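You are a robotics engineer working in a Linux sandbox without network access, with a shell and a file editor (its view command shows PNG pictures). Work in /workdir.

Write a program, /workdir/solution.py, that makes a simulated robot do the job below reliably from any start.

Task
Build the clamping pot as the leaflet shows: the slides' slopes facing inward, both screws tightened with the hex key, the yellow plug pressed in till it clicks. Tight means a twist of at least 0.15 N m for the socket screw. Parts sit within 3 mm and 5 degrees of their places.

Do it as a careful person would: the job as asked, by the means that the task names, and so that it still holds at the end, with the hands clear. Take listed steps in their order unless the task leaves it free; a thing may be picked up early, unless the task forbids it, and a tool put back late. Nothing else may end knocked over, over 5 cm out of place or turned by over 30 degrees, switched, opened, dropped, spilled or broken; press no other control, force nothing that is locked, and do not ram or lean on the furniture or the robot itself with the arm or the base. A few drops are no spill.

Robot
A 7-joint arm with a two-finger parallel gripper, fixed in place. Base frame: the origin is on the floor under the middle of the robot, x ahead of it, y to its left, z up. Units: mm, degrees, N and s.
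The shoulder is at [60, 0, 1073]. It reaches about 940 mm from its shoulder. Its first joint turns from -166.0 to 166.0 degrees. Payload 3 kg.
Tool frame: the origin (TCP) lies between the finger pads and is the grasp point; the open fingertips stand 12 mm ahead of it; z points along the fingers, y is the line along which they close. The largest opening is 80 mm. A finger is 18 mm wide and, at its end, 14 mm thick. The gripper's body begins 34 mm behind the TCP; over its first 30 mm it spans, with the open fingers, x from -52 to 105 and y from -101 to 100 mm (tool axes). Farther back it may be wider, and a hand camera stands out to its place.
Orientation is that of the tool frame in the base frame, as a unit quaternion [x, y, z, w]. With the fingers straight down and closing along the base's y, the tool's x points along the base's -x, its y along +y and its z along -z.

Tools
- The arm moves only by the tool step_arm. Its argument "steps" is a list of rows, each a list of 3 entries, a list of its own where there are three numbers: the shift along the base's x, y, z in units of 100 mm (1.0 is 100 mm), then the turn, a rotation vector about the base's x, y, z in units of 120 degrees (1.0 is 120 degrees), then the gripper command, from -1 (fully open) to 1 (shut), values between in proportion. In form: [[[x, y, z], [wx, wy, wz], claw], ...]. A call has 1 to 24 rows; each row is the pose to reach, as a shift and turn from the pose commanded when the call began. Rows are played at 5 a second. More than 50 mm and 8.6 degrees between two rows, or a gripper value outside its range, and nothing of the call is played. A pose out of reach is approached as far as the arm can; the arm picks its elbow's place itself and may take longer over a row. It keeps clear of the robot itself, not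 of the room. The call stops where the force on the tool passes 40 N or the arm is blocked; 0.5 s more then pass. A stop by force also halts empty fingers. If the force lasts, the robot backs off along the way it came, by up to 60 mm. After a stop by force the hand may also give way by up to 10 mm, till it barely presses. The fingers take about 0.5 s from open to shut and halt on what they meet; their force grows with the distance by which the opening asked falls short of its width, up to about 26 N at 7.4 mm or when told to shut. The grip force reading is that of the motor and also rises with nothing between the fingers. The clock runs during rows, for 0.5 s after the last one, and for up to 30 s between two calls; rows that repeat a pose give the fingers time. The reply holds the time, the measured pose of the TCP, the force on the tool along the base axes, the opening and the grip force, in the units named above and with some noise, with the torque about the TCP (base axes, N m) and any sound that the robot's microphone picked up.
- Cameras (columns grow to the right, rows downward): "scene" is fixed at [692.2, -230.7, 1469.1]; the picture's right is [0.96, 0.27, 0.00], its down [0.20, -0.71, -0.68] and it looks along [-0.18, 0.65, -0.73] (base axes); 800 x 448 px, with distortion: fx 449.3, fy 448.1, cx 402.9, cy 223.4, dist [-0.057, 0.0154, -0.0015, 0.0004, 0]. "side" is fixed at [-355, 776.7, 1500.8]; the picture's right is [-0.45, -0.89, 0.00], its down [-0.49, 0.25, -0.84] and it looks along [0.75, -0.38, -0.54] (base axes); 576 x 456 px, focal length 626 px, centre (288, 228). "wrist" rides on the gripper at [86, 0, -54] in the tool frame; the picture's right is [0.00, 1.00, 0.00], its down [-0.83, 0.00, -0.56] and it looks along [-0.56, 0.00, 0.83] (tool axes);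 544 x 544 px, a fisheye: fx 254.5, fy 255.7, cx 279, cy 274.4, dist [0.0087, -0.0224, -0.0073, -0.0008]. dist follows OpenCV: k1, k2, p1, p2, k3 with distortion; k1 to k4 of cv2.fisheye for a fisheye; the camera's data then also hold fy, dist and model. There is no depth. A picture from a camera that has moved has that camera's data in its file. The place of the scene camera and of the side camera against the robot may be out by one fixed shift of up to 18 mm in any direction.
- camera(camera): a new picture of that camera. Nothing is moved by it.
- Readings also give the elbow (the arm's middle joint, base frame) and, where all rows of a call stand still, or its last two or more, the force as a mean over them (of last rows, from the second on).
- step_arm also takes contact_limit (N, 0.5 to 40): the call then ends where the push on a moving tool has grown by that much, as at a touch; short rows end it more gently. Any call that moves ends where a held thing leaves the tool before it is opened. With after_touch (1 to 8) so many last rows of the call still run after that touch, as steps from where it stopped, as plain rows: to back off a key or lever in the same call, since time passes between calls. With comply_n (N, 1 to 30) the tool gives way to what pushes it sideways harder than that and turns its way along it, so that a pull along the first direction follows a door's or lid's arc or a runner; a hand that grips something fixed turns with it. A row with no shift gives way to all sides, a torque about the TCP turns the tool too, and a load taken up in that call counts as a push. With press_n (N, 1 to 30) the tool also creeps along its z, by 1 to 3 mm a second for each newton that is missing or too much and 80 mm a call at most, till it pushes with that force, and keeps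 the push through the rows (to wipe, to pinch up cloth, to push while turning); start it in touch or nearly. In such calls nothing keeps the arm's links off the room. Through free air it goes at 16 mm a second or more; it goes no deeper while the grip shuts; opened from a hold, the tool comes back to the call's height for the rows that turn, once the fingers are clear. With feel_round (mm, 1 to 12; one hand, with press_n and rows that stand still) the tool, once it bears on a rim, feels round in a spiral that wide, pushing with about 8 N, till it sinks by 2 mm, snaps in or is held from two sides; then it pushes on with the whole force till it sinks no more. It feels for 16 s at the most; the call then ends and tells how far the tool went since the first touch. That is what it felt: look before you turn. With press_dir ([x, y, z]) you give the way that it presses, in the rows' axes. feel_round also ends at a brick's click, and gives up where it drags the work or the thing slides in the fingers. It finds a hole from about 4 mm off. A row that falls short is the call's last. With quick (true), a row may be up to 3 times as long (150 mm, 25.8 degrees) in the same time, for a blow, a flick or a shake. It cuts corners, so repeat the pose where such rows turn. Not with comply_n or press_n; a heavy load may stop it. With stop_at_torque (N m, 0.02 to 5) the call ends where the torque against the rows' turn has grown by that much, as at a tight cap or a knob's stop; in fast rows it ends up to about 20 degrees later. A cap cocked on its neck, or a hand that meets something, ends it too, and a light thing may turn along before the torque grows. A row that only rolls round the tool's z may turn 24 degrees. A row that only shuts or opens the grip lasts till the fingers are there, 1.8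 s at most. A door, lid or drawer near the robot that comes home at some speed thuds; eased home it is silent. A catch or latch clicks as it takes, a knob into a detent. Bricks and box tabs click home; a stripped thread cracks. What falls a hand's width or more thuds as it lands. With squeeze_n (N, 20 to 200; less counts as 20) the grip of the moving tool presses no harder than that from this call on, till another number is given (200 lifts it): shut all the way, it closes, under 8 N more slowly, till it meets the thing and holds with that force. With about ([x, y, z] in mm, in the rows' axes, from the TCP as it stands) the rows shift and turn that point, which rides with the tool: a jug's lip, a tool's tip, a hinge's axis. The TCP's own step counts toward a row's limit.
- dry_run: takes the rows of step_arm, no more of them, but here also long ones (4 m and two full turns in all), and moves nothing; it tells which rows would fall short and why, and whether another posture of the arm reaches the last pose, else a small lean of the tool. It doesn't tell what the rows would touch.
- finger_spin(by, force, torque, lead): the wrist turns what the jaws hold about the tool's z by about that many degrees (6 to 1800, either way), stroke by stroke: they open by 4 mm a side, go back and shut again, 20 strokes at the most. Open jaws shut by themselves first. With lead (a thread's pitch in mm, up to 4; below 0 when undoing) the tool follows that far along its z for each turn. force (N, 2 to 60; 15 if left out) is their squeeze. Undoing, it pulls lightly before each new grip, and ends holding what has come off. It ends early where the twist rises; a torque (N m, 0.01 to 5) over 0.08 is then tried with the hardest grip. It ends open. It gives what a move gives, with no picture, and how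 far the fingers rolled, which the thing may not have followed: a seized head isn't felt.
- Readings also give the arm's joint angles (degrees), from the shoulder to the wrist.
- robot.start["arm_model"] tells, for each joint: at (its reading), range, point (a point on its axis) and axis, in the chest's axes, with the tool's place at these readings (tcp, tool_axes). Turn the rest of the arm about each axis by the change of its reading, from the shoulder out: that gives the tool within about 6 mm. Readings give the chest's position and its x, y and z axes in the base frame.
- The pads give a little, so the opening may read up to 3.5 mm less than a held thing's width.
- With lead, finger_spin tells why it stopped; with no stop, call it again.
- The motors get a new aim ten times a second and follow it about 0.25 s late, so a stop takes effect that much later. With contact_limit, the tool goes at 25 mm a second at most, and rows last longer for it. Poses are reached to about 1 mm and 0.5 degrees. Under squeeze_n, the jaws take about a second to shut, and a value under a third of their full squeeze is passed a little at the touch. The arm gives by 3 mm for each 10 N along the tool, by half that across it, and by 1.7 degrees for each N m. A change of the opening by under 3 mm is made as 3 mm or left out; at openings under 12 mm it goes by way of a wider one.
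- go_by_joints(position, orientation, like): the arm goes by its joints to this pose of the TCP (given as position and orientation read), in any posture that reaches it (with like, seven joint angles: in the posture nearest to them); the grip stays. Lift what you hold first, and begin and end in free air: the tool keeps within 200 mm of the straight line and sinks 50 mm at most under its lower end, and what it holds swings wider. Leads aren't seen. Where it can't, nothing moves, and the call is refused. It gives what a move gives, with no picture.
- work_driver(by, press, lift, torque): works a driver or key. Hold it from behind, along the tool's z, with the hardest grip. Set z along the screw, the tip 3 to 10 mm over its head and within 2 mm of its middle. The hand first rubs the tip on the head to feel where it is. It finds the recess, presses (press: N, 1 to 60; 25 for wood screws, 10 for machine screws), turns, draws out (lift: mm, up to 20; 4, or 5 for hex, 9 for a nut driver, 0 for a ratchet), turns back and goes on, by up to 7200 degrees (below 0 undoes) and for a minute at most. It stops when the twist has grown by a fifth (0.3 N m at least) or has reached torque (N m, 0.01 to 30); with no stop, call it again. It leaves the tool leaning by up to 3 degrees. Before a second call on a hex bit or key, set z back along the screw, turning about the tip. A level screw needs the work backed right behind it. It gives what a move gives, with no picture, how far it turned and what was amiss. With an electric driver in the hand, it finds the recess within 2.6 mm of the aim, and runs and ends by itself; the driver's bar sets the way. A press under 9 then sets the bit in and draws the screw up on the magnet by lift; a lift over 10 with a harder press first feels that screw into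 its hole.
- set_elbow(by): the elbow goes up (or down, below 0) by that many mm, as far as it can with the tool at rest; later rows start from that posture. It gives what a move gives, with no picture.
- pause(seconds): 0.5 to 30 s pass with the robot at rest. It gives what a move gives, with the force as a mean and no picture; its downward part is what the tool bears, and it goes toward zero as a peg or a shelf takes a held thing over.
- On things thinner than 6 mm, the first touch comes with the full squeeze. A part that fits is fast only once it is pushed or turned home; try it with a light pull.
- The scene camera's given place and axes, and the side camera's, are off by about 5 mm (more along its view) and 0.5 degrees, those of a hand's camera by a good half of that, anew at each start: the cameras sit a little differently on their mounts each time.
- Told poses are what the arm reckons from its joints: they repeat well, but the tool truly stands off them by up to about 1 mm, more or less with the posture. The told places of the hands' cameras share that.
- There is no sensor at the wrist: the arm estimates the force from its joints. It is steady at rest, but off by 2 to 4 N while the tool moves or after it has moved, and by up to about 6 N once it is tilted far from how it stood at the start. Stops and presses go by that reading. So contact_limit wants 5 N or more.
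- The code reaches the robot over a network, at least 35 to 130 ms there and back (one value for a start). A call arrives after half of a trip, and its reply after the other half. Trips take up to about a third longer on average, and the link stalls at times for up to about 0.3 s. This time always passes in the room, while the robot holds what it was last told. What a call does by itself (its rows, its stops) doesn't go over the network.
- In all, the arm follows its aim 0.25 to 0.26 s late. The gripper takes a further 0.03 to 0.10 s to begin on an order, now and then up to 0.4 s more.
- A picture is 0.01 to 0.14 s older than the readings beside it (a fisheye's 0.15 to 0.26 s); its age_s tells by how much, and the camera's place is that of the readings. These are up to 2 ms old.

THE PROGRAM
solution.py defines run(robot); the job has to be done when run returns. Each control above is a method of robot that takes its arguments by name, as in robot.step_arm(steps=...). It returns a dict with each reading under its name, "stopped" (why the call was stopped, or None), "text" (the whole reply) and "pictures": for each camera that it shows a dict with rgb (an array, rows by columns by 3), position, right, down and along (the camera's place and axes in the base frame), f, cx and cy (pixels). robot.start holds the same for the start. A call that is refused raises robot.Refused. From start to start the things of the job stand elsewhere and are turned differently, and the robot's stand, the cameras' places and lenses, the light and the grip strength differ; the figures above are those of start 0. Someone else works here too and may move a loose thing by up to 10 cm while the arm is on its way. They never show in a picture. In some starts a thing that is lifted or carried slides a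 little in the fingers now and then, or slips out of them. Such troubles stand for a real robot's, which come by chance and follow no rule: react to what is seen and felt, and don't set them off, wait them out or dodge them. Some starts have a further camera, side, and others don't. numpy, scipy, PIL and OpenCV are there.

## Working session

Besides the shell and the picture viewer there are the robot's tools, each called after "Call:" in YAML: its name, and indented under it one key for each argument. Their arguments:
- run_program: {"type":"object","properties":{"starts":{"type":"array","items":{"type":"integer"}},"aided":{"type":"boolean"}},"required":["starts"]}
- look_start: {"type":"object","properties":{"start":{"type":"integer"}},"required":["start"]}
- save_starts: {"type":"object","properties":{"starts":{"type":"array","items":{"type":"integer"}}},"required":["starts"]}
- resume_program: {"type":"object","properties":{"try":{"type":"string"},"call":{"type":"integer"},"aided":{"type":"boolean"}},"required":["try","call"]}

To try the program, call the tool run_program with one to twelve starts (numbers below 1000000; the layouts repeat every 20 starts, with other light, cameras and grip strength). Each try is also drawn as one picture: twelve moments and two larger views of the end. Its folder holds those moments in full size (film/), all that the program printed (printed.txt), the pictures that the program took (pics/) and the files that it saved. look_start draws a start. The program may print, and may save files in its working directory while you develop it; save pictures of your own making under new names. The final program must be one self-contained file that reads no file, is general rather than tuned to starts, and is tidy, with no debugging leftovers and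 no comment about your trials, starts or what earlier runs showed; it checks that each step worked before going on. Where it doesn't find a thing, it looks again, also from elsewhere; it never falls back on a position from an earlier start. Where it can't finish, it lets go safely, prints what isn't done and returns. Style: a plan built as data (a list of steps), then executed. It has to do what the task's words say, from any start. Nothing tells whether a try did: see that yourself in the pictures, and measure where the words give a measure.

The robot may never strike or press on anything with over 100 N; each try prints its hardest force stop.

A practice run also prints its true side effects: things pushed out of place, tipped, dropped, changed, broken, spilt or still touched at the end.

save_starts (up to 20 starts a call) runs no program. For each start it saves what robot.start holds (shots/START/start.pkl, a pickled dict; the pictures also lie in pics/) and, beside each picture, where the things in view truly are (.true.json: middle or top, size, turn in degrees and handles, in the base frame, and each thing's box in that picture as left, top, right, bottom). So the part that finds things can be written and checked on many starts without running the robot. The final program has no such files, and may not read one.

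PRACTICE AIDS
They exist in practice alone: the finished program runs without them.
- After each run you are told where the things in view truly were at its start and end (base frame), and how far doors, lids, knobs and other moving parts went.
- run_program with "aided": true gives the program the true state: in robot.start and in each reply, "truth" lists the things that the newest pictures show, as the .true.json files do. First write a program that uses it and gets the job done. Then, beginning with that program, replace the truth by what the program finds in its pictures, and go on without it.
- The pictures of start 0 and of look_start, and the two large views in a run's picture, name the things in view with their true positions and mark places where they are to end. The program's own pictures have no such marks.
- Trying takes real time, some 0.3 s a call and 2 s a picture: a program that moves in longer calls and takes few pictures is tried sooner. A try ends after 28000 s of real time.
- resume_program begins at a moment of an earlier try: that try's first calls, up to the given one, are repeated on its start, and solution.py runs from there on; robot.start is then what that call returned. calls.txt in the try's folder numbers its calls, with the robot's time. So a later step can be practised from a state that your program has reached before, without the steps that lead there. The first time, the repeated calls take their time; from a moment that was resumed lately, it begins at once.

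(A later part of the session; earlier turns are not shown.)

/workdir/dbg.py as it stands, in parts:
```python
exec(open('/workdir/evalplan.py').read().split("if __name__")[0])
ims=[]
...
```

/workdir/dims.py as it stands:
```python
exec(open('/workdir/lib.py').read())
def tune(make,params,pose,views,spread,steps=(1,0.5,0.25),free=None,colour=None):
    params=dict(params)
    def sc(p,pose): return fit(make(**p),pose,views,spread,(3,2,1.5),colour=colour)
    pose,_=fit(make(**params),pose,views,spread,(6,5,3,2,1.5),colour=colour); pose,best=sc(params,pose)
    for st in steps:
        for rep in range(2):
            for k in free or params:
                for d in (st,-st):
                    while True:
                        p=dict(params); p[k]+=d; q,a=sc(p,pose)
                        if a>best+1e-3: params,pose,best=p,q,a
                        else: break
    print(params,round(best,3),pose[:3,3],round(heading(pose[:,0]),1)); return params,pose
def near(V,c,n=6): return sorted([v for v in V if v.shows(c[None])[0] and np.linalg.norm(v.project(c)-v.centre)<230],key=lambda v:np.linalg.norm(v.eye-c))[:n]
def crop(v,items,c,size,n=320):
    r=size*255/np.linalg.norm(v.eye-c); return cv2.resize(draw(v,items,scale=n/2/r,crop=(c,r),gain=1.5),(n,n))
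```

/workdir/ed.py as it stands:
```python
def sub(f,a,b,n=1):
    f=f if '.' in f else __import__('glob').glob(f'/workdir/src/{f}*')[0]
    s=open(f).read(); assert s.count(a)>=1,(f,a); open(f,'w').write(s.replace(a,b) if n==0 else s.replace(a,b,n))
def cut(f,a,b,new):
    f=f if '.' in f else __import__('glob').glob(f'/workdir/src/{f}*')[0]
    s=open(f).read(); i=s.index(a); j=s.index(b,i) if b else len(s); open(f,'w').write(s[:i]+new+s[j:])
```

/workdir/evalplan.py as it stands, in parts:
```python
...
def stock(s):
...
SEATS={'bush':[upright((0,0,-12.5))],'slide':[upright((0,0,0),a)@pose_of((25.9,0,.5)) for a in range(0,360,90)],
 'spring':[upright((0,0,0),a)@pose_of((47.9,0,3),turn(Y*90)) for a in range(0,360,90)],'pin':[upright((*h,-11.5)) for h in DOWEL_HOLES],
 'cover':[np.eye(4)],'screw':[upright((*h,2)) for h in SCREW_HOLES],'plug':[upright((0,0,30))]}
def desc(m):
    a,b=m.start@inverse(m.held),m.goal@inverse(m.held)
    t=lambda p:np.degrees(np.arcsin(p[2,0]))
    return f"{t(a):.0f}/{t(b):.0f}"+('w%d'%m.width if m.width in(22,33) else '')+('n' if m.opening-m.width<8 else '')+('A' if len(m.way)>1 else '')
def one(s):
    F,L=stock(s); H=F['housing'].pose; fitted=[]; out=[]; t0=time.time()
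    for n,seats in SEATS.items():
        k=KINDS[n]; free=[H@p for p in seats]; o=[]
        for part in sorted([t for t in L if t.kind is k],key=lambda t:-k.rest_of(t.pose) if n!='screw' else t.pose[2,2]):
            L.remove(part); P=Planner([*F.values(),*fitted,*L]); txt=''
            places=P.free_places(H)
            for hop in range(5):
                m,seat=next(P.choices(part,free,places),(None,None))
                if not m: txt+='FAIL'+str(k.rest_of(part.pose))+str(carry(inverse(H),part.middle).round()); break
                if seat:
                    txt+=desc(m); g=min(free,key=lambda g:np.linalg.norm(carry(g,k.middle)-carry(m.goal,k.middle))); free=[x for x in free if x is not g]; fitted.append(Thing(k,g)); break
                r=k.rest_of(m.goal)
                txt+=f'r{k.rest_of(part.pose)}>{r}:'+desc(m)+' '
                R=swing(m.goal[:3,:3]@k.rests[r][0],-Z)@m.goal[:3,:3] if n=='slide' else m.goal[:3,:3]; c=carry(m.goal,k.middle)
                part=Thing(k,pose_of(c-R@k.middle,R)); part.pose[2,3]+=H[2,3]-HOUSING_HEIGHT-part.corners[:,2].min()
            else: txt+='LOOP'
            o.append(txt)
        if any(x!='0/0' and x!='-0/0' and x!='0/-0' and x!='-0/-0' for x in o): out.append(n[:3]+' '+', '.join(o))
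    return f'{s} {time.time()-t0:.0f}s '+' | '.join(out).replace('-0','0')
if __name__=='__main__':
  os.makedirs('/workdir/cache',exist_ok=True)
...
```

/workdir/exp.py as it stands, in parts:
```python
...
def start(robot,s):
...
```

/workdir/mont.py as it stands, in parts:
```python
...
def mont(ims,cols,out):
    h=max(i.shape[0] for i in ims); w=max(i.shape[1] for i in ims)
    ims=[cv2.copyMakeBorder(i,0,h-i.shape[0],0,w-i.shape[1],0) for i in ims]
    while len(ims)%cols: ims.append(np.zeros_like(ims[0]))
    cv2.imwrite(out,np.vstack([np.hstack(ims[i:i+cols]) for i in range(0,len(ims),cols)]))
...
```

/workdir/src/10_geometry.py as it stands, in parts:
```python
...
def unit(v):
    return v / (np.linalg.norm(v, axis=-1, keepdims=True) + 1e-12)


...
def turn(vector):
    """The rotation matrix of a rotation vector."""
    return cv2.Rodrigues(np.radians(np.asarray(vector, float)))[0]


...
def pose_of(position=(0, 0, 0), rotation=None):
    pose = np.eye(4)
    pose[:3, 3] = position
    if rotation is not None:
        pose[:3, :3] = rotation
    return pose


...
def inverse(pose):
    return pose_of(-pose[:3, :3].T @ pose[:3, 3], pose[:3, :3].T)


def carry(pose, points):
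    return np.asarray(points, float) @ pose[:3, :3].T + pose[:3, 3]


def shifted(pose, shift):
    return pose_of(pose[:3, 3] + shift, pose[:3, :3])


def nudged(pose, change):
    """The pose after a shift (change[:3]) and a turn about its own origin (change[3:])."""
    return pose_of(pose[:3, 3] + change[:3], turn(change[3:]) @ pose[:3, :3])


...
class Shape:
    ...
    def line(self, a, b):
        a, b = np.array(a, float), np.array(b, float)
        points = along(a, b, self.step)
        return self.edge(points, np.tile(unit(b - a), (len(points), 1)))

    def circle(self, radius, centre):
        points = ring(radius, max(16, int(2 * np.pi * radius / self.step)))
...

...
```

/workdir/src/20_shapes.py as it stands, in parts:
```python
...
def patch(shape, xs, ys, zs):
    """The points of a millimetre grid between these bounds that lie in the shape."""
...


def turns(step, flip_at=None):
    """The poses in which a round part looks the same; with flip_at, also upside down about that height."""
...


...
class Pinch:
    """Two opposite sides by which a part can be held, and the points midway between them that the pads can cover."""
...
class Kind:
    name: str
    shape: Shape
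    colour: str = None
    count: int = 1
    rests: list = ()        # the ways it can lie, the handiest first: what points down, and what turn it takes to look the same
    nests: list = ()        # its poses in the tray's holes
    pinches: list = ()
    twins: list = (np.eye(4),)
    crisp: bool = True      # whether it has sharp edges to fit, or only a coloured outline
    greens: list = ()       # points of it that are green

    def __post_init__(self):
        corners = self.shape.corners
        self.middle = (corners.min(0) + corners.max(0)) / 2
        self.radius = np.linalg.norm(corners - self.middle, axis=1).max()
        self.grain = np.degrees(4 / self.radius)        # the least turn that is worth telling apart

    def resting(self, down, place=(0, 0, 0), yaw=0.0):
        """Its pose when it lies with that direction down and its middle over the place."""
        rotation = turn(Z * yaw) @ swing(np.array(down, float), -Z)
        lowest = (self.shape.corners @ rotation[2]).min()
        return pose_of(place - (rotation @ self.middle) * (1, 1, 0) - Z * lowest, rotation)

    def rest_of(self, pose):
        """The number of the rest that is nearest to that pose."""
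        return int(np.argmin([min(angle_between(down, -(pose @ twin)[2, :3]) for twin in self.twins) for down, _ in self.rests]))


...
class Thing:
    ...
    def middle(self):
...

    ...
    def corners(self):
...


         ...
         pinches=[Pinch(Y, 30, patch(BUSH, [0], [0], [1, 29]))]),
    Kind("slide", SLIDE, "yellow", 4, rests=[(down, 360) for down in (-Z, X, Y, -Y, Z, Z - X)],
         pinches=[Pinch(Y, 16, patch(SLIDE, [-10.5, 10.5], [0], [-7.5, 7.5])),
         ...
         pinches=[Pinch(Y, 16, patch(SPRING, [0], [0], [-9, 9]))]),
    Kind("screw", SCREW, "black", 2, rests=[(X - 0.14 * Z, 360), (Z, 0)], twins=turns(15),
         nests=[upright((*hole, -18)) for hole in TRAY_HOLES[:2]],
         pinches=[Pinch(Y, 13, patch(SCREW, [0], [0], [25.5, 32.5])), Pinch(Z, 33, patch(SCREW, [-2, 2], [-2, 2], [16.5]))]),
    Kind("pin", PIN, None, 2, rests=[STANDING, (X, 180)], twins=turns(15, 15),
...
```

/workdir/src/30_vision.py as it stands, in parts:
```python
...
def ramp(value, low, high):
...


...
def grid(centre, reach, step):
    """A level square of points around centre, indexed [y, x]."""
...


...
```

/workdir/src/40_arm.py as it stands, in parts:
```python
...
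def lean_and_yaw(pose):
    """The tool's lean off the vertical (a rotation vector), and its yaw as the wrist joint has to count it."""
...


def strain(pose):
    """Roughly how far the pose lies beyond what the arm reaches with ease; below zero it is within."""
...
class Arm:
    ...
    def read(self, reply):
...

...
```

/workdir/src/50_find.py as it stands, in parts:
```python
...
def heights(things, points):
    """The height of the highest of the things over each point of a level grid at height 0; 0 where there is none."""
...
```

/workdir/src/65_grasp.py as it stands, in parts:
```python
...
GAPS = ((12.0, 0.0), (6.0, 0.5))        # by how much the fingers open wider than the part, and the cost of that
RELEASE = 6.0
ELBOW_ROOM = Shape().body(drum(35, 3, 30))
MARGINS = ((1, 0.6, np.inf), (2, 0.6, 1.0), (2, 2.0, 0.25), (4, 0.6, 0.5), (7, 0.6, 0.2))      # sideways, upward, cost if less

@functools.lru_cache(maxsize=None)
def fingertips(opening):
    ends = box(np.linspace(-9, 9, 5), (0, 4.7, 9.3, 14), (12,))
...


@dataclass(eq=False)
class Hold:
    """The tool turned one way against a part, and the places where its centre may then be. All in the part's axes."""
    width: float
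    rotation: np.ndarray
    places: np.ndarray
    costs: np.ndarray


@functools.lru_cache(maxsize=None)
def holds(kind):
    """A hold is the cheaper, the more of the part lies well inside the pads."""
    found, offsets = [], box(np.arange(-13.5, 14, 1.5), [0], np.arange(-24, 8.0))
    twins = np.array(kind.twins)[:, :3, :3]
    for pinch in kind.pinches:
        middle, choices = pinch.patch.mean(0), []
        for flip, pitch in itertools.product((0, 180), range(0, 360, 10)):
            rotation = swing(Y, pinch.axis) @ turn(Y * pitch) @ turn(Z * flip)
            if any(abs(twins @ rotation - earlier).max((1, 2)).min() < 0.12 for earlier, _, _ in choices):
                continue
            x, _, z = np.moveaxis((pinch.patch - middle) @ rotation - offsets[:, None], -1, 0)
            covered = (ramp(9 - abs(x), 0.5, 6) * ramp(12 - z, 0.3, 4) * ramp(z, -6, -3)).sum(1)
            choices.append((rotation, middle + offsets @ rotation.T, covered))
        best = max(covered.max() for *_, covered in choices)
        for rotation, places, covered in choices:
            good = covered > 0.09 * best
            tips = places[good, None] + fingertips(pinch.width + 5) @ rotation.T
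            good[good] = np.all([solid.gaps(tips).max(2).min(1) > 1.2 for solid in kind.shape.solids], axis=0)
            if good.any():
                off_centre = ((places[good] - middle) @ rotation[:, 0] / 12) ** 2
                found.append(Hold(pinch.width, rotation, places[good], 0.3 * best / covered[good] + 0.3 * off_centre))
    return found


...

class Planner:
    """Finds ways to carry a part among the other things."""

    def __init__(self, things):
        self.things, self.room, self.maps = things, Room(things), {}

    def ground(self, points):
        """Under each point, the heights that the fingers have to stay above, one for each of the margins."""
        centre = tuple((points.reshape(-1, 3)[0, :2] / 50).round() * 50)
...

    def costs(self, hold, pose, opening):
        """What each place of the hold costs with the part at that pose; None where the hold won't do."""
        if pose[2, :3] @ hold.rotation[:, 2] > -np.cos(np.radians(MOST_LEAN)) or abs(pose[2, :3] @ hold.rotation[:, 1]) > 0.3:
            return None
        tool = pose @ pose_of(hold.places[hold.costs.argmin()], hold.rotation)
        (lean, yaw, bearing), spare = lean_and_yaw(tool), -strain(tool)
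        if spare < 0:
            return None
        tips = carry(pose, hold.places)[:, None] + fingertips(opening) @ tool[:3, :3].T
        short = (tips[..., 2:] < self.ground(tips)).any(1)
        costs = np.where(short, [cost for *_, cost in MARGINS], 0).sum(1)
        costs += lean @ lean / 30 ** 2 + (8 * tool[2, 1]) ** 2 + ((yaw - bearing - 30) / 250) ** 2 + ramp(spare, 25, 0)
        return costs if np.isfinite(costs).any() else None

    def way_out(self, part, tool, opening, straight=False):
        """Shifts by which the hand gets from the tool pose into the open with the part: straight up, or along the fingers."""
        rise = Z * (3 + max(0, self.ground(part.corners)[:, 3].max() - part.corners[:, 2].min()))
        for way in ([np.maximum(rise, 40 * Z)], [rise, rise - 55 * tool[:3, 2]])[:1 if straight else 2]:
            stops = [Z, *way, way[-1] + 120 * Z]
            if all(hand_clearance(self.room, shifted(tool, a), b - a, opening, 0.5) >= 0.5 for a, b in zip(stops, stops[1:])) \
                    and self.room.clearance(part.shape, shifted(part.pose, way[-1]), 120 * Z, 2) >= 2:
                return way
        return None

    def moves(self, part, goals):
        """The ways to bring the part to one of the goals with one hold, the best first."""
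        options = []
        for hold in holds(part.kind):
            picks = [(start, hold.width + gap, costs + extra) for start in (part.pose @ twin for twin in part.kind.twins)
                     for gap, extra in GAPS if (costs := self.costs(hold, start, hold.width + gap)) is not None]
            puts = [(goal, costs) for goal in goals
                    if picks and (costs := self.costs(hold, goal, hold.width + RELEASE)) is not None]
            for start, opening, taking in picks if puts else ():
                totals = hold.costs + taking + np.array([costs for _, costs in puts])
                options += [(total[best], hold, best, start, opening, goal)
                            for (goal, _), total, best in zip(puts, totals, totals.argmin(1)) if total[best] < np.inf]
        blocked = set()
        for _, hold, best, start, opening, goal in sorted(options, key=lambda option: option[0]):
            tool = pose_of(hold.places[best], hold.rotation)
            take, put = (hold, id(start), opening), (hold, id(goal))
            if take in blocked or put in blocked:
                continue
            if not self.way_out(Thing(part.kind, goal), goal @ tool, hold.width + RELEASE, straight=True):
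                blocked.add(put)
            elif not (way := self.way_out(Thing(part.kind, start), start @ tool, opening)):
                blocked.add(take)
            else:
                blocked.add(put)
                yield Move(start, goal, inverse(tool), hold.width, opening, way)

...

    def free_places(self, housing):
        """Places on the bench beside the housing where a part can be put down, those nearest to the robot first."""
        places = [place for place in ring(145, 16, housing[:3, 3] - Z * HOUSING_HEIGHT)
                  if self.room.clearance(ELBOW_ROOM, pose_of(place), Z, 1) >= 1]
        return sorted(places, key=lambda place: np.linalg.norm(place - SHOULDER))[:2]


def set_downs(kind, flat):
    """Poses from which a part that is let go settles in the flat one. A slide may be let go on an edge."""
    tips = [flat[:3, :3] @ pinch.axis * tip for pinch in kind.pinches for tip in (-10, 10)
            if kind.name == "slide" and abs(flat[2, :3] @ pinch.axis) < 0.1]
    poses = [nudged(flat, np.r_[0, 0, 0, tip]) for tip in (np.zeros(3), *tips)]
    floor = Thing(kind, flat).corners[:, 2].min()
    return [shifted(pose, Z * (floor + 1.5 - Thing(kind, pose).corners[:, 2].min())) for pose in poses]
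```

View /tmp/a.png

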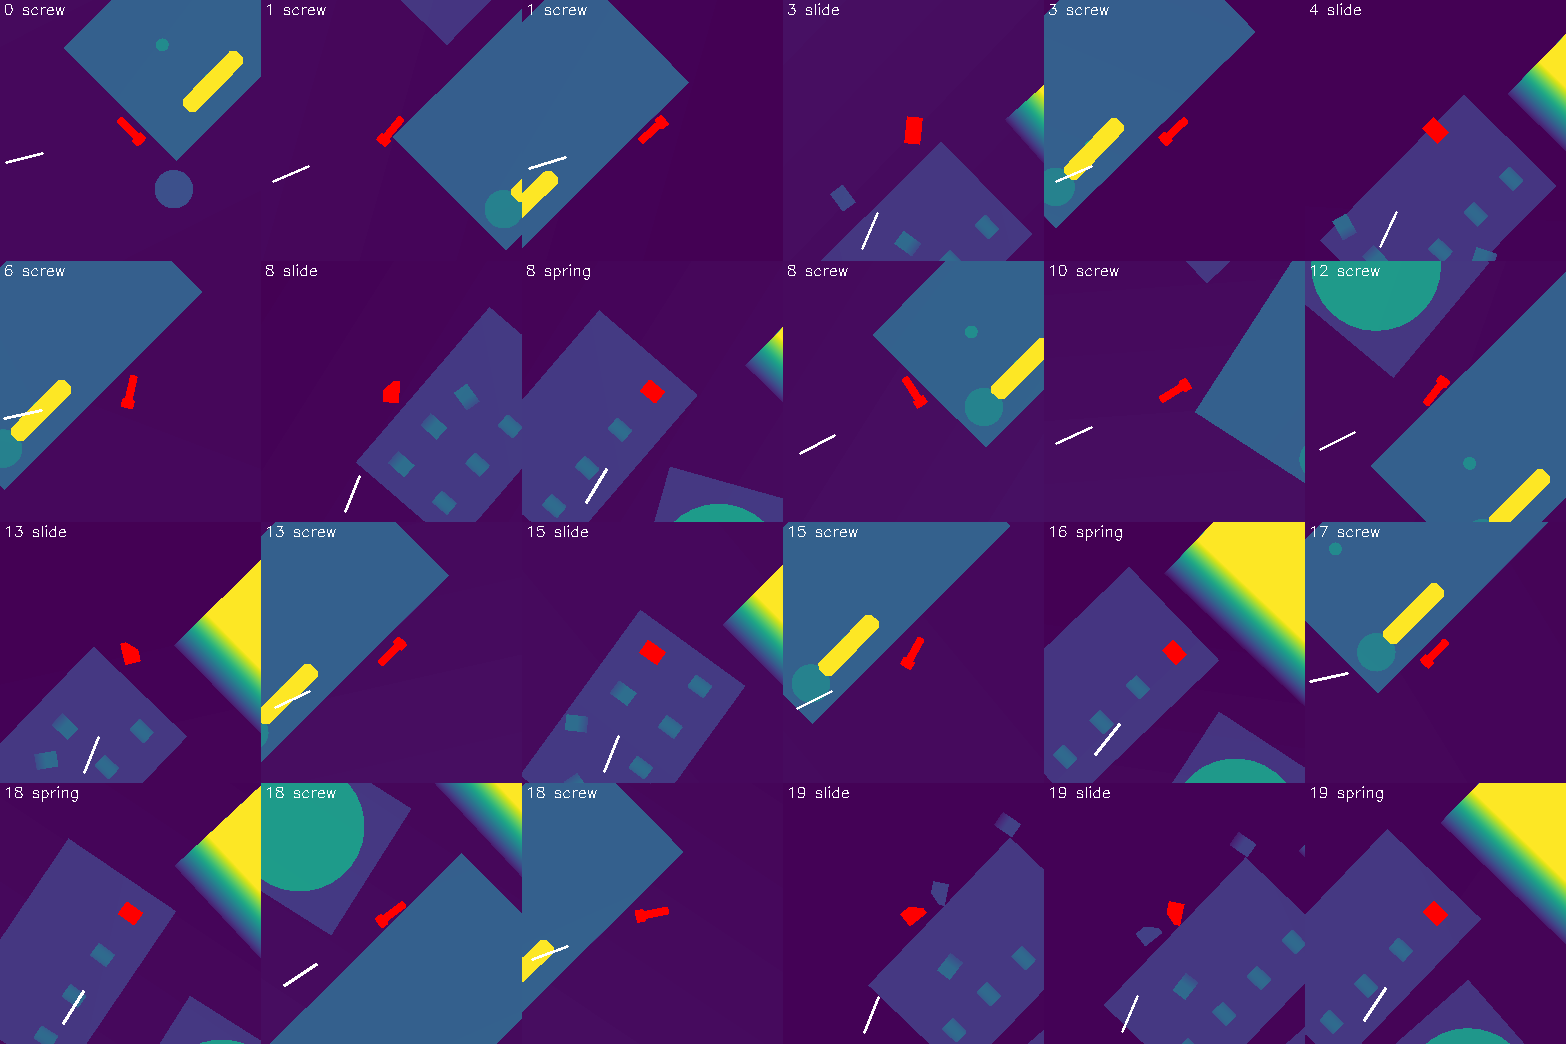

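```bash
cd /workdir; python3 - <<'E'
from ed import *
sub('20','''pinches=[Pinch(Y, 13, patch(SCREW, [0], [0], [25.5, 32.5])), Pinch(Z, 33, patch(SCREW, [-2, 2], [-2, 2], [16.5]))]),''','''pinches=[Pinch(Y, 13, patch(SCREW, [0], [0], [25.5, 32.5])), Pinch(Y, 8, patch(SCREW, [0], [0], [5, 24])),
                  Pinch(Z, 33, patch(SCREW, [-2, 2], [-2, 2], [16.5]))]),''')
sub('65','min() < 0.12','min() < 0.04')
sub('65','good = covered > 0.09 * best','good = covered > 0.05 * best')
sub('65','0.3 * best / covered[good]','0.4 * (best / covered[good]) ** 0.8')
cut('65','@dataclass\nclass Move','class Planner','''@dataclass(eq=False)
class Reach:
    """One end of a move: a hold on the part at some pose, with what each of the hold's places costs there."""
    hold: Hold
    pose: np.ndarray
    opening: float
    costs: np.ndarray
    refusals: int = 0


@dataclass
class Move:
    tool: np.ndarray        # where the part is taken
    way: list               # the shifts that lead away from there
    opening: float
    width: float
    held: np.ndarray        # the part's pose in the tool's axes
    goal: np.ndarray        # the part's pose as it is let go


''')
cut('65','    def costs(self','    def way_out','''    def reach(self, hold, pose, opening, extra=0.0):
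        """The hold on a part at that pose, in a list that is empty if the arm or the fingers can't get there."""
        tool = pose @ pose_of(hold.places[hold.costs.argmin()], hold.rotation)
        if tool[2, 2] > -np.cos(np.radians(MOST_LEAN)) or strain(tool) > 0:
            return []
        tips = carry(pose, hold.places)[:, None] + fingertips(opening) @ tool[:3, :3].T
        costs = np.where((tips[..., 2:] < self.ground(tips)).any(1), [cost for *_, cost in MARGINS], 0).sum(1)
        lean, yaw, bearing = lean_and_yaw(tool)
        costs += extra + lean @ lean / 30 ** 2 + ((yaw - bearing - 30) / 250) ** 2 + ramp(strain(tool), -25, 0)
        return [Reach(hold, pose, opening, costs)] if np.isfinite(costs).any() else []

    def takes(self, part, skews):
        """The ways to close the fingers on the part. Coming at it askew, they line it up as they close."""
        found = []
        for hold, twin in itertools.product(holds(part.kind), part.kind.twins):
            pose = part.pose @ twin
            _, closing, fingers = (pose[:3, :3] @ hold.rotation).T
            for (yaw, roll), (gap, extra) in itertools.product(skews, GAPS) if abs(closing[2]) < 0.2 and fingers[2] < -0.5 else ():
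                skew = np.hypot(yaw, roll)
                turned = pose_of(part.middle, turn(Z * yaw + np.cross(closing, Z) * roll)) @ pose_of(-part.middle) @ pose
                found += self.reach(hold, turned, hold.width + gap + 0.25 * skew, extra + skew / 10 + 5 * abs(closing[2]))
        return found

''')
cut('65','    def moves(self','    def free_places','''    def moves(self, kind, takes, goals):
        """The ways to bring a part to one of the goals with one hold, the best first."""
        options = []
        for hold, group in itertools.groupby(takes, key=lambda take: take.hold):
            puts = [put for goal in goals if abs(goal[2, :3] @ hold.rotation[:, 1]) < 0.2 and goal[2, :3] @ hold.rotation[:, 2] < -0.5
                    for put in self.reach(hold, goal, hold.width + RELEASE)]
            for take in group if puts else ():
                totals = hold.costs + take.costs + np.array([put.costs for put in puts])
                options += [(total[best], best, take, put) for put, total, best in zip(puts, totals, totals.argmin(1))]
        for cost, best, take, put in sorted(options, key=lambda option: option[0]):
            if cost < np.inf and take.refusals < 1 and put.refusals < 1:
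                grip = pose_of(take.hold.places[best], take.hold.rotation)
                if not (way := self.way_out(Thing(kind, take.pose), take.pose @ grip, take.opening)):
                    take.refusals += 1
                    continue
                put.refusals += 1
                if self.way_out(Thing(kind, put.pose), put.pose @ grip, put.opening, straight=True):
                    yield Move(take.pose @ grip, way, take.opening, take.hold.width, inverse(grip), put.pose)

    def onward(self, part, seats, places, rests, skews):
        """Moves to one of the seats, and then those to a free place in each of the first so many rests.

        With each comes the pose in which the part will settle, and the number of that rest; None for a seat.
        """
        kind, takes = part.kind, self.takes(part, skews)
        for move in self.moves(kind, takes, [seat @ twin for seat in seats for twin in kind.twins]):
            yield move, None, None
        for rest, (down, _) in enumerate(kind.rests[:rests]):
            flats = [kind.resting(down, place, yaw) for place in places for yaw in range(0, 360, 45)]
            goals = [(goal, flat) for flat in flats for goal in set_downs(kind, flat)]
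            for move in self.moves(kind, takes, [goal for goal, _ in goals]):
                yield move, next(flat for goal, flat in goals if goal is move.goal), rest

    def choices(self, part, seats, places):
        """Moves to a seat, or else to a rest from which the next hold gets farther. With each, whether it is to a seat."""
        leads_on = {}
        for skews in (SKEWS[:1], SKEWS[1:]):
            for move, flat, rest in self.onward(part, seats, places, part.kind.rest_of(part.pose) + 1, skews):
                key = flat is not None and flat.tobytes()
                if key and key not in leads_on:
                    leads_on[key] = any(self.onward(Thing(part.kind, flat), seats, places, rest, SKEWS[:1]))
                if not key or leads_on[key]:
                    yield move, not key

''')
sub('65','RELEASE = 6.0\n','SKEWS = list(itertools.product((0, -8, 8, -16, 16), (0, -7, 7, -14, 14)))       # about the vertical, and about the level\nRELEASE = 6.0\n')
sub('evalplan.py','a,b=m.start@inverse(m.held),m.goal@inverse(m.held)','a,b=m.tool,m.goal@inverse(m.held)')
sub('evalplan.py',"+('w%d'%m.width if m.width in(22,33) else '')","+('w%d'%m.width if m.width in(22,33) else '')+('s%.0f'%((m.opening-m.width)%6*4) if (m.opening-m.width)%6>.1 else '')")
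sub('evalplan.py',"        if any(x!=","        o=[x for x in o if x.replace('-','').replace('1/','0/')!='0/0']\n        if any(x!=")
E
time python3 evalplan.py all
```

```text
0 16s scr FAIL0[ 212. -212.  -38.], -10/-10
1 24s sli r3>3:0/0w22n r3>0:-30/50w22 0/0, r2>0:51/-30w22 0/0 | spr -10/-10s11 | scr 33/-50s16, FAIL0[-282.  -40.  -39.] | plu -40/-40
2 18s sli r2>2:-10/0w22 r2>1:50/-30 r1>0:-30/50 0/0 | spr r0>0:50/50 0/0 | scr -10/-10 | plu 31/30
3 33s sli r5>4:-14/20s7 r4>2:50/-30w22 r2>1:50/-30 r1>0:-30/50 0/0, r4>2:51/-30w22n r2>1:50/-30 r1>0:-30/50 0/0 | scr r0>0:1/2 42/-40, FAIL0[-297.   26.  -38.] | plu -40/-40
4 10s sli r0>0:-20/-10w22 0/0 | spr 0/0s14 | pin -20/-20 | cov -10/-10 | scr -10/-10 | plu 30/30
5 10s sli 10/10 | scr 35/-50, r0>0:5/2 52/-30 | plu 30/30
6 15s spr r0>0:30/30 0/0 | pin -10/-10 | scr FAIL0[322.  22. -39.] | plu -41/-40
7 41s sli r3>3:0/0w22 r3>3:0/0 r3>3:0/0 r3>3:0/0 r3>3:0/0 LOOP, r2>0:51/-30w22 0/0 | scr 43/-40 | plu 30/30
8 46s bus -2/0 | sli r3>3:10/0w22n r3>3:0/0 r3>3:0/0 r3>3:0/0 r3>3:0/0 LOOP | spr -11/-10s11 | cov -10/-10 | scr FAIL0[-234.  -90.  -40.], -10/-10 | plu 30/30
9 9s scr 44/-40 | plu 31/30
10 17s sli 50/-40 | scr r0>0:5/2s8 42/-40, r0>0:4/2n -32/50 | plu -40/-40
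11 12s sli r3>0:49/-30w22 0/0, r2>0:49/-30w22 0/0 | pin 10/10 | scr -10/-10 | plu -40/-40
12 23s sli r5>4:-15/20 r4>2:50/-30w22 r2>1:50/-30 r1>0:-30/50 0/0 | scr FAIL0[-126.   58.  -39.], -10/-10A | plu -40/-40
13 25s sli FAIL2[173. 210. -36.] | scr FAIL0[  22. -308.  -40.] | plu 30/30
14 12s sli r3>0:50/-30w22 0/0, r3>0:51/-30w22 0/0 | scr -10/-10 | plu -40/-40
15 14s sli r0>0:-20/-10w22 0/0 | spr -11/-10s17 | scr FAIL0[310.  41. -39.] | plu 30/30
16 12s sli -10/-10 | spr FAIL0[110. 144. -24.] | scr -10/-10
17 13s sli r1>0:51/-30 0/0, 0/0n | scr FAIL0[-310.    8.  -39.] | plu -39/-40
18 18s sli -10/-10 | spr 0/0s7 | scr FAIL0[-124.   24.  -39.], r0>0:2/2s17 42/-40
19 27s sli r3>3:0/0s14 r3>0:50/-30w22 0/0, r2>0:50/-30w22s17 0/0, 0/0n | spr 0/0s7 | scr r0>0:4/2 32/-50 | plu 30/30
real	3m26.576s
user	6m32.708s
sys	0m0.322s
```

```bash
cd /workdir; cat > dbg2.py <<'E'
exec(open('/workdir/evalplan.py').read().split("if __name__")[0])
ims=[]
def why(s,n,at):
    F,L=stock(s); H=F['housing'].pose; k=KINDS[n]
    part=min([t for t in L if t.kind is k],key=lambda t:np.linalg.norm(carry(inverse(H),t.middle)[:2]-at))
    L.remove(part); order=list(SEATS)
    fitted=[Thing(KINDS[m],H@p) for m in order[:order.index(n)] for p in SEATS[m]]
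    P=Planner([*F.values(),*fitted,*[t for t in L if t.kind.name=='key' or order.index(t.kind.name)>=order.index(n)]])
    places=P.free_places(H); seats=[H@p for p in SEATS[n]]
    tk=P.takes(part,SKEWS); ok=[t for t in tk if P.way_out(Thing(k,t.pose),t.pose@pose_of(t.hold.places[(t.costs+t.hold.costs).argmin()],t.hold.rotation),t.opening)]
    r=k.rest_of(part.pose)
    print(s,n,'takes',len(tk),len(ok),'places r',[int(np.linalg.norm((p-SHOULDER)[:2])) for p in places],end=' ')
    for rest in ([r] if n!='slide' else [r,1]):
      for p in places:
        o=''
        for y in range(0,360,45):
            f=k.resting(k.rests[rest][0],p,y)
            for t in tk: t.refusals=0
            a=any(P.moves(k,tk,set_downs(k,f)))
            if n=='slide': m=next(P.onward(Thing(k,f),seats,places,rest,SKEWS[:1]),None); c='-' if not m else str(m[2])[0]
            else: c=''.join('s' if any(P.onward(Thing(k,f),[q],places,0,SKEWS[:1])) else '-' for q in seats)
            o+=('>' if a else 'x')+c+' '
        print(f'r{rest}[{o}]',end=' ')
    print()
    g=grid(H[:3,3]*(1,1,0),390,2); hm=heights(P.things,g); hp=heights([part],g)
    im=cv2.applyColorMap(np.clip((hm-738)*2,0,255).astype(np.uint8),cv2.COLORMAP_VIRIDIS); im[hp>0]=(0,0,255)
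    for p in places: cv2.circle(im,tuple(((p-g[0,0])[:2]/2).astype(int).tolist()),5,(255,255,255),1)
    d=unit((SHOULDER-H[:3,3])[:2]); cv2.line(im,tuple((195+d*160).astype(int).tolist()),tuple((195+d*195).astype(int).tolist()),(255,255,255),2)
    im=np.ascontiguousarray(im[::-1]); cv2.putText(im,f'{s} {n}',(3,14),0,.5,(255,255,255)); ims.append(im)
for a in sys.argv[1:]:
    s,n,x,y=a.split(':'); why(int(s),n,(float(x),float(y)))
mont(ims,4,'/tmp/a.png')
E
time python3 dbg2.py 0:screw:212:-212 1:screw:-282:-40 3:screw:-297:26 6:screw:322:22 8:screw:-234:-90 12:screw:-126:58 13:screw:22:-308 15:screw:310:41 17:screw:-310:8 18:screw:-124:24 7:slide:137:263 13:slide:173:210
```

```text
0 screw takes 139 49 places r [571, 579] r0[x-- x-- x-- xss xss xss xss x-- ] r0[x-- x-- x-- x-- xss xss x-- x-- ] 
1 screw takes 100 32 places r [500, 509] r0[x-- x-- x-- xss xss xss x-- x-- ] r0[x-- x-- x-- x-- xss x-- xss x-- ] 
3 screw takes 460 129 places r [549, 552] r0[x-- x-- x-- x-- xss xss xss x-- ] r0[x-- x-- x-- xss xss xss xss x-- ] 
6 screw takes 304 25 places r [425, 432] r0[x-- x-- x-- xss x-- x-- x-- x-- ] r0[x-- x-- x-- x-- x-- x-- x-- x-- ] 
8 screw takes 93 47 places r [570, 594] r0[x-- x-- x-- x-- xss xss x-- x-- ] r0[x-- x-- x-- x-- xss xss x-- x-s ] 
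12 screw takes 82 14 places r [466, 473] r0[x-- x-- x-- xss xss xss xss x-- ] r0[x-- x-- x-- x-- xss xss xss x-- ] 
13 screw takes 316 116 places r [407, 419] r0[x-- x-- x-- x-- x-- x-- x-- x-- ] r0[x-- x-- x-- xss xss x-- x-- x-- ] 
15 screw takes 480 48 places r [518, 527] r0[x-- x-- x-- x-- xss xss xss x-- ] r0[x-- x-- x-- xss xss xss xss x-- ] 
17 screw takes 288 14 places r [513, 520] r0[x-- x-- x-- xss xss xss xs- x-- ] r0[x-- x-- x-- x-- xss xss xs- x-- ] 
18 screw takes 48 12 places r [554, 555] r0[x-- x-- x-- xss xss xss x-- x-- ] r0[x-- x-- x-- x-- xss xss x-- x-- ] 
7 slide takes 910 499 places r [529, 549] r3[>0 >1 >1 >- >- >- >0 >0 ] r3[>- >- >- >- >- >- >- >- ] r1[x- x- x- x- x0 x0 x0 x- ] r1[x- x- x- x- x- x- x- x- ] 
13 slide takes 453 165 places r [407, 419] r2[>- >- >- >- >- >- >- >- ] r2[>- >- >- >- >- >- >- >- ] r1[x- x- x- x- x- x- x- x- ] r1[x- x- x- x- x- x- x- x- ] 
real	3m14.191s
user	3m14.127s
sys	0m0.232s
```

```bash
cd /workdir; python3 - <<'E'
from ed import *
sub('20','''    twins: list = (np.eye(4),)
''','''    twins: list = (np.eye(4),)
    tips: list = ()         # how far off a rest it may be let go, and still drop into it
''')
sub('20','''for down in (-Z, X, Y, -Y, Z, Z - X)],''','''for down in (-Z, X, Y, -Y, Z, Z - X)], tips=(-30, -15, 15, 30),''')
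sub('20','''(Z, 0)], twins=turns(15),''','''(Z, 0)], twins=turns(15), tips=(-8, 8),''')
cut('65','def set_downs',None,'''def set_downs(kind, flat):
    """Poses from which a part that is let go settles in the flat one."""
    axes = np.unique([flat[:3, :3] @ pinch.axis for pinch in kind.pinches], axis=0)
    tips = [axis * tip for axis in axes for tip in kind.tips if abs(axis[2]) < 0.1]
    poses = [nudged(flat, np.r_[0, 0, 0, tip]) for tip in (np.zeros(3), *tips)]
    floor = Thing(kind, flat).corners[:, 2].min()
    return [shifted(pose, Z * (floor + 1.5 - Thing(kind, pose).corners[:, 2].min())) for pose in poses]
''')
sub('65','''@functools.lru_cache(maxsize=None)
def fingertips''','''LOW_CORNERS = np.vstack([box((97,), (-16, 16), (-46,)), box((-52,), (-22, 22), (-49,)), box((-21, 21), (-102, 102), (-34,))])


@functools.lru_cache(maxsize=None)
def fingertips''')
sub('65','''

LOW_CORNERS''','''LOW_CORNERS''')
sub('65','''        tips = carry(pose, hold.places)[:, None] + fingertips(opening) @ tool[:3, :3].T
''','''        outposts = np.vstack([fingertips(opening) @ tool[:3, :3].T, LOW_CORNERS @ tool[:3, :3].T - Z * BULK_MARGIN])
        tips = carry(pose, hold.places)[:, None] + outposts
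''')
sub('65','take.refusals < 1 and put.refusals < 1','not take.spent and not put.spent')
sub('65','take.refusals += 1','take.spent = True')
sub('65','put.refusals += 1','put.spent = True')
sub('65','refusals: int = 0','spent: bool = False')
sub('dbg2.py','t.refusals=0','t.spent=False')
E
sed -n 1,22p src/65_grasp.py; time python3 evalplan.py all
```

```text
# ---------------------------------------------------------------- planning how to take and put a part

MOST_LEAN = 57.0
GAPS = ((12.0, 0.0), (6.0, 0.5))        # by how much the fingers open wider than the part, and the cost of that
SKEWS = list(itertools.product((0, -8, 8, -16, 16), (0, -7, 7, -14, 14)))       # about the vertical, and about the level
RELEASE = 6.0
ELBOW_ROOM = Shape().body(drum(35, 3, 30))
MARGINS = ((1, 0.6, np.inf), (2, 0.6, 1.0), (2, 2.0, 0.25), (4, 0.6, 0.5), (7, 0.6, 0.2))      # sideways, upward, cost if less
LOW_CORNERS = np.vstack([box((97,), (-16, 16), (-46,)), box((-52,), (-22, 22), (-49,)), box((-21, 21), (-102, 102), (-34,))])


@functools.lru_cache(maxsize=None)
def fingertips(opening):
    ends = box(np.linspace(-9, 9, 5), (0, 4.7, 9.3, 14), (12,))
    sides = box((-9, 9), (0, 7, 14), (7, 2, -4))
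    return np.vstack([(np.vstack([ends, sides]) + Y * opening / 2) * (1, side, 1) for side in (1, -1)])


@dataclass(eq=False)
class Hold:
0 15s scr FAIL0[ 212. -212.  -38.], -10/-10
1 20s sli r3>0:-10/50w22 0/0, r2>0:31/-30w22 0/0 | spr 0/0s14 | scr 33/-50s16, FAIL0[-282.  -40.  -39.] | plu -40/-40
2 14s sli r2>2:-10/5w22 r2>0:-10/50w22 0/0 | spr r0>0:50/50 0/0 | scr -10/-10 | plu 31/30
3 23s sli r5>5:-14/0s7 r5>5:-5/10 r5>5:-5/10 r5>5:-5/10 r5>5:-5/10 LOOP, r4>1:-19/40 r1>0:30/-30 0/0 | scr r0>0:1/2 42/-40, FAIL0[-297.   26.  -38.] | plu -40/-40
4 11s sli r0>0:-20/-5w22 0/0 | spr 0/0s14 | pin -20/-20 | cov -10/-10 | scr -10/-10 | plu 30/30
5 12s sli 10/10 | scr 35/-50, r0>0:-5/0 r0>0:10/2 52/-30 | plu 30/30
6 14s spr r0>0:30/30 0/0 | pin -10/-10 | scr FAIL0[322.  22. -39.] | plu -41/-40
7 10s sli r3>0:-10/50w22 0/0, r2>0:-31/30w22 0/0 | scr 43/-40 | plu 30/30
8 14s bus -2/0 | sli r3>0:-20/40w22n 0/0 | spr -11/-10s11 | cov -10/-10 | scr FAIL0[-234.  -90.  -40.], -10/-10 | plu 30/30
9 9s scr 44/-40 | plu 31/30
10 14s sli 50/-40 | scr r0>0:5/2s8 42/-40, r0>0:4/10n 40/-50 | plu -40/-40
11 12s sli r3>0:39/-20w22 0/0, r2>0:49/-10w22 0/0 | pin 10/10 | scr -10/-10 | plu -40/-40
12 24s sli r5>5:-5/10 r5>5:-5/10 r5>5:-5/10 r5>5:-5/10 r5>5:-5/10 LOOP | scr FAIL0[-126.   58.  -39.], -10/-10A | plu -40/-40
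13 17s sli r2>2:-10/5w22n r2>1:50/-10 r1>0:-10/50 0/0 | scr FAIL0[  22. -308.  -40.] | plu 30/30
14 13s sli r3>0:30/-30w22n 0/0, r3>0:41/-20w22 0/0 | scr -10/-10 | plu -40/-40
15 14s sli r0>0:-20/-5w22 0/0 | spr -11/-10s17 | scr FAIL0[310.  41. -39.] | plu 30/30
16 11s sli -10/-10 | spr FAIL0[110. 144. -24.] | scr -10/-10
17 14s sli r1>0:31/-30 0/0, 0/0n | scr FAIL0[-310.    8.  -39.] | plu -39/-40
18 18s sli -10/-10 | spr 0/0s7 | scr FAIL0[-124.   24.  -39.], r0>0:2/2s17 42/-40
19 22s sli r3>0:38/-20w22s16 0/0, r2>0:28/-30w22s16 0/0, 10/10 | spr 0/0s7 | scr r0>0:4/2 32/-50 | plu 30/30
real	2m38.594s
user	5m2.472s
sys	0m0.219s
```

```bash
cd /workdir; python3 - <<'E'
from ed import *
cut('65','def set_downs',None,'''def set_downs(kind, flat):
    """Poses from which a part that is let go settles in the flat one, rather than toppling the other way."""
    def tipped(tip):
        part = Thing(kind, nudged(flat, np.r_[0, 0, 0, tip]))
        return Thing(kind, shifted(part.pose, Z * (Thing(kind, flat).corners[:, 2].min() + 1.5 - part.corners[:, 2].min())))

    axes = np.unique([flat[:3, :3] @ pinch.axis for pinch in kind.pinches], axis=0)
    tips = [axis * tip for axis in axes for tip in kind.tips if abs(axis[2]) < 0.1]
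    return [tipped(0 * Z).pose] + [tipped(tip).pose for tip in tips if tipped(1.25 * tip).middle[2] > tipped(1.15 * tip).middle[2]]
''')
E
cat > dbg3.py <<'E'
exec(open('/workdir/evalplan.py').read().split("if __name__")[0])
s,n,at=0,'screw',(212,-212)
F,L=stock(s); H=F['housing'].pose; k=KINDS[n]
part=min([t for t in L if t.kind is k],key=lambda t:np.linalg.norm(carry(inverse(H),t.middle)[:2]-at)); L.remove(part)
P=Planner([*F.values(),*[t for t in L if t.kind.name in('key','plug')]]); places=P.free_places(H)
tk=P.takes(part,SKEWS)
hs={t.hold for t in tk}
f=k.resting(k.rests[0][0],places[0],180)
for g in set_downs(k,f):
    print('goal',g[2].round(2))
    for h in hs:
        T=g[:3,:3]@h.rotation; print('  ',h.width,T[2].round(2),len(P.reach(h,g,h.width+6)),end=';')
    print()
E
python3 dbg3.py | cut -c1-900
```

```text
goal [ -0.99   0.     0.14 745.43]
   33 [ 0.93 -0.14 -0.34] 0;   33 [ 0.98 -0.14 -0.17] 0;   33 [ 0.99 -0.14  0.  ] 0;
goal [ -0.96   0.     0.28 745.18]
   33 [ 0.9  -0.28 -0.33] 0;   33 [ 0.95 -0.28 -0.17] 0;   33 [ 0.96 -0.28  0.  ] 0;
goal [ -1.     0.    -0.   748.08]
   33 [ 0.94  0.   -0.34] 0;   33 [ 0.98  0.   -0.17] 0;   33 [ 1.  0. -0.] 0;
```

```bash
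cd /workdir; python3 - <<'E'
from ed import *
sub('65','''        for rest, (down, _) in enumerate(kind.rests[:rests]):
            flats = [kind.resting(down, place, yaw) for place in places for yaw in range(0, 360, 45)]
            goals = [(goal, flat) for flat in flats for goal in set_downs(kind, flat)]
''','''        for rest, (down, period) in enumerate(kind.rests[:rests]):
            flats = [kind.resting(down, place, yaw) for place in places for yaw in range(0, period or 1, 45)]
            goals = [(goal @ twin, flat) for flat in flats for goal in set_downs(kind, flat) for twin in kind.twins]
''')
E
time python3 evalplan.py all
```

```text
0 17s scr r0>0:0/0w33 r0>0:0/0 40/-50, -10/-10
1 23s sli r3>0:-10/50w22 0/0, r2>0:31/-30w22 0/0 | spr 0/0s14 | scr r0>0:-3/-2n -32/50, r0>0:0/0w33s7 50/-40 | plu -40/-40
2 14s sli r2>2:-10/5w22 r2>0:-10/50w22 0/0 | spr r0>0:50/50 0/0 | scr -10/-10 | plu 31/30
3 31s sli r5>4:-14/30s7 r4>1:30/-30 r1>0:30/-30 0/0, r4>1:-19/40 r1>0:30/-30 0/0 | scr r0>0:1/2 42/-40, r0>0:0/0w33 r0>0:0/0w33 r0>0:0/0w33 r0>0:0/0w33 r0>0:0/0w33 LOOP | plu -40/-40
4 11s sli r0>0:-20/-5w22 0/0 | spr 0/0s14 | pin -20/-20 | cov -10/-10 | scr -10/-10 | plu 30/30
5 20s sli 10/10 | scr 35/-50, r0>0:5/0 r0>0:0/0 r0>0:0/0 r0>0:0/0 r0>0:0/0 LOOP | plu 30/30
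6 17s spr r0>0:30/30 0/0 | pin -10/-10 | scr r0>0:-6/10w33s17 50/-40 | plu -41/-40
7 10s sli r3>0:-10/50w22 0/0, r2>0:-31/30w22 0/0 | scr 43/-40 | plu 30/30
8 30s bus -2/0 | sli r3>0:-20/40w22n 0/0 | spr -11/-10s11 | cov -10/-10 | scr r0>0:0/0w33s11 r0>0:0/0 r0>0:0/0 r0>0:0/0 r0>0:0/0 LOOP, -10/-10 | plu 30/30
9 9s scr 44/-40 | plu 31/30
10 18s sli 50/-40 | scr r0>0:5/2s8 42/-40, r0>0:4/10n 40/-50 | plu -40/-40
11 14s sli r3>0:39/-20w22 0/0, r2>0:49/-10w22 0/0 | pin 10/10 | scr -10/-10 | plu -40/-40
12 32s sli r5>4:-15/30 r4>1:-10/50 r1>0:30/-30 0/0 | scr r0>0:0/0w33s11 r0>0:0/0 r0>0:0/0 r0>0:0/0 r0>0:0/0 LOOP, -10/-10A | plu -40/-40
13 15s sli r2>2:-10/5w22n r2>1:50/-10 r1>0:-10/50 0/0 | scr r0>0:0/0w33 50/-40 | plu 30/30
14 14s sli r3>0:30/-30w22n 0/0, r3>0:41/-20w22 0/0 | scr -10/-10 | plu -40/-40
15 19s sli r0>0:-20/-5w22 0/0 | spr -11/-10s17 | scr r0>0:-10/5w33s7A 50/-40 | plu 30/30
16 12s sli -10/-10 | spr FAIL0[110. 144. -24.] | scr -10/-10
17 18s sli r1>0:31/-30 0/0, 0/0n | scr r0>0:-20/-5w33s7 50/-40 | plu -39/-40
18 19s sli -10/-10 | spr 0/0s7 | scr r0>0:0/0w33s11 50/-40, r0>0:-2/-2s17 -32/50
19 20s sli r3>0:38/-20w22s16 0/0, r2>0:28/-30w22s16 0/0, 10/10 | spr 0/0s7 | scr r0>0:-4/-2 -32/50 | plu 30/30
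real	3m11.257s
user	6m3.315s
sys	0m0.215s
```

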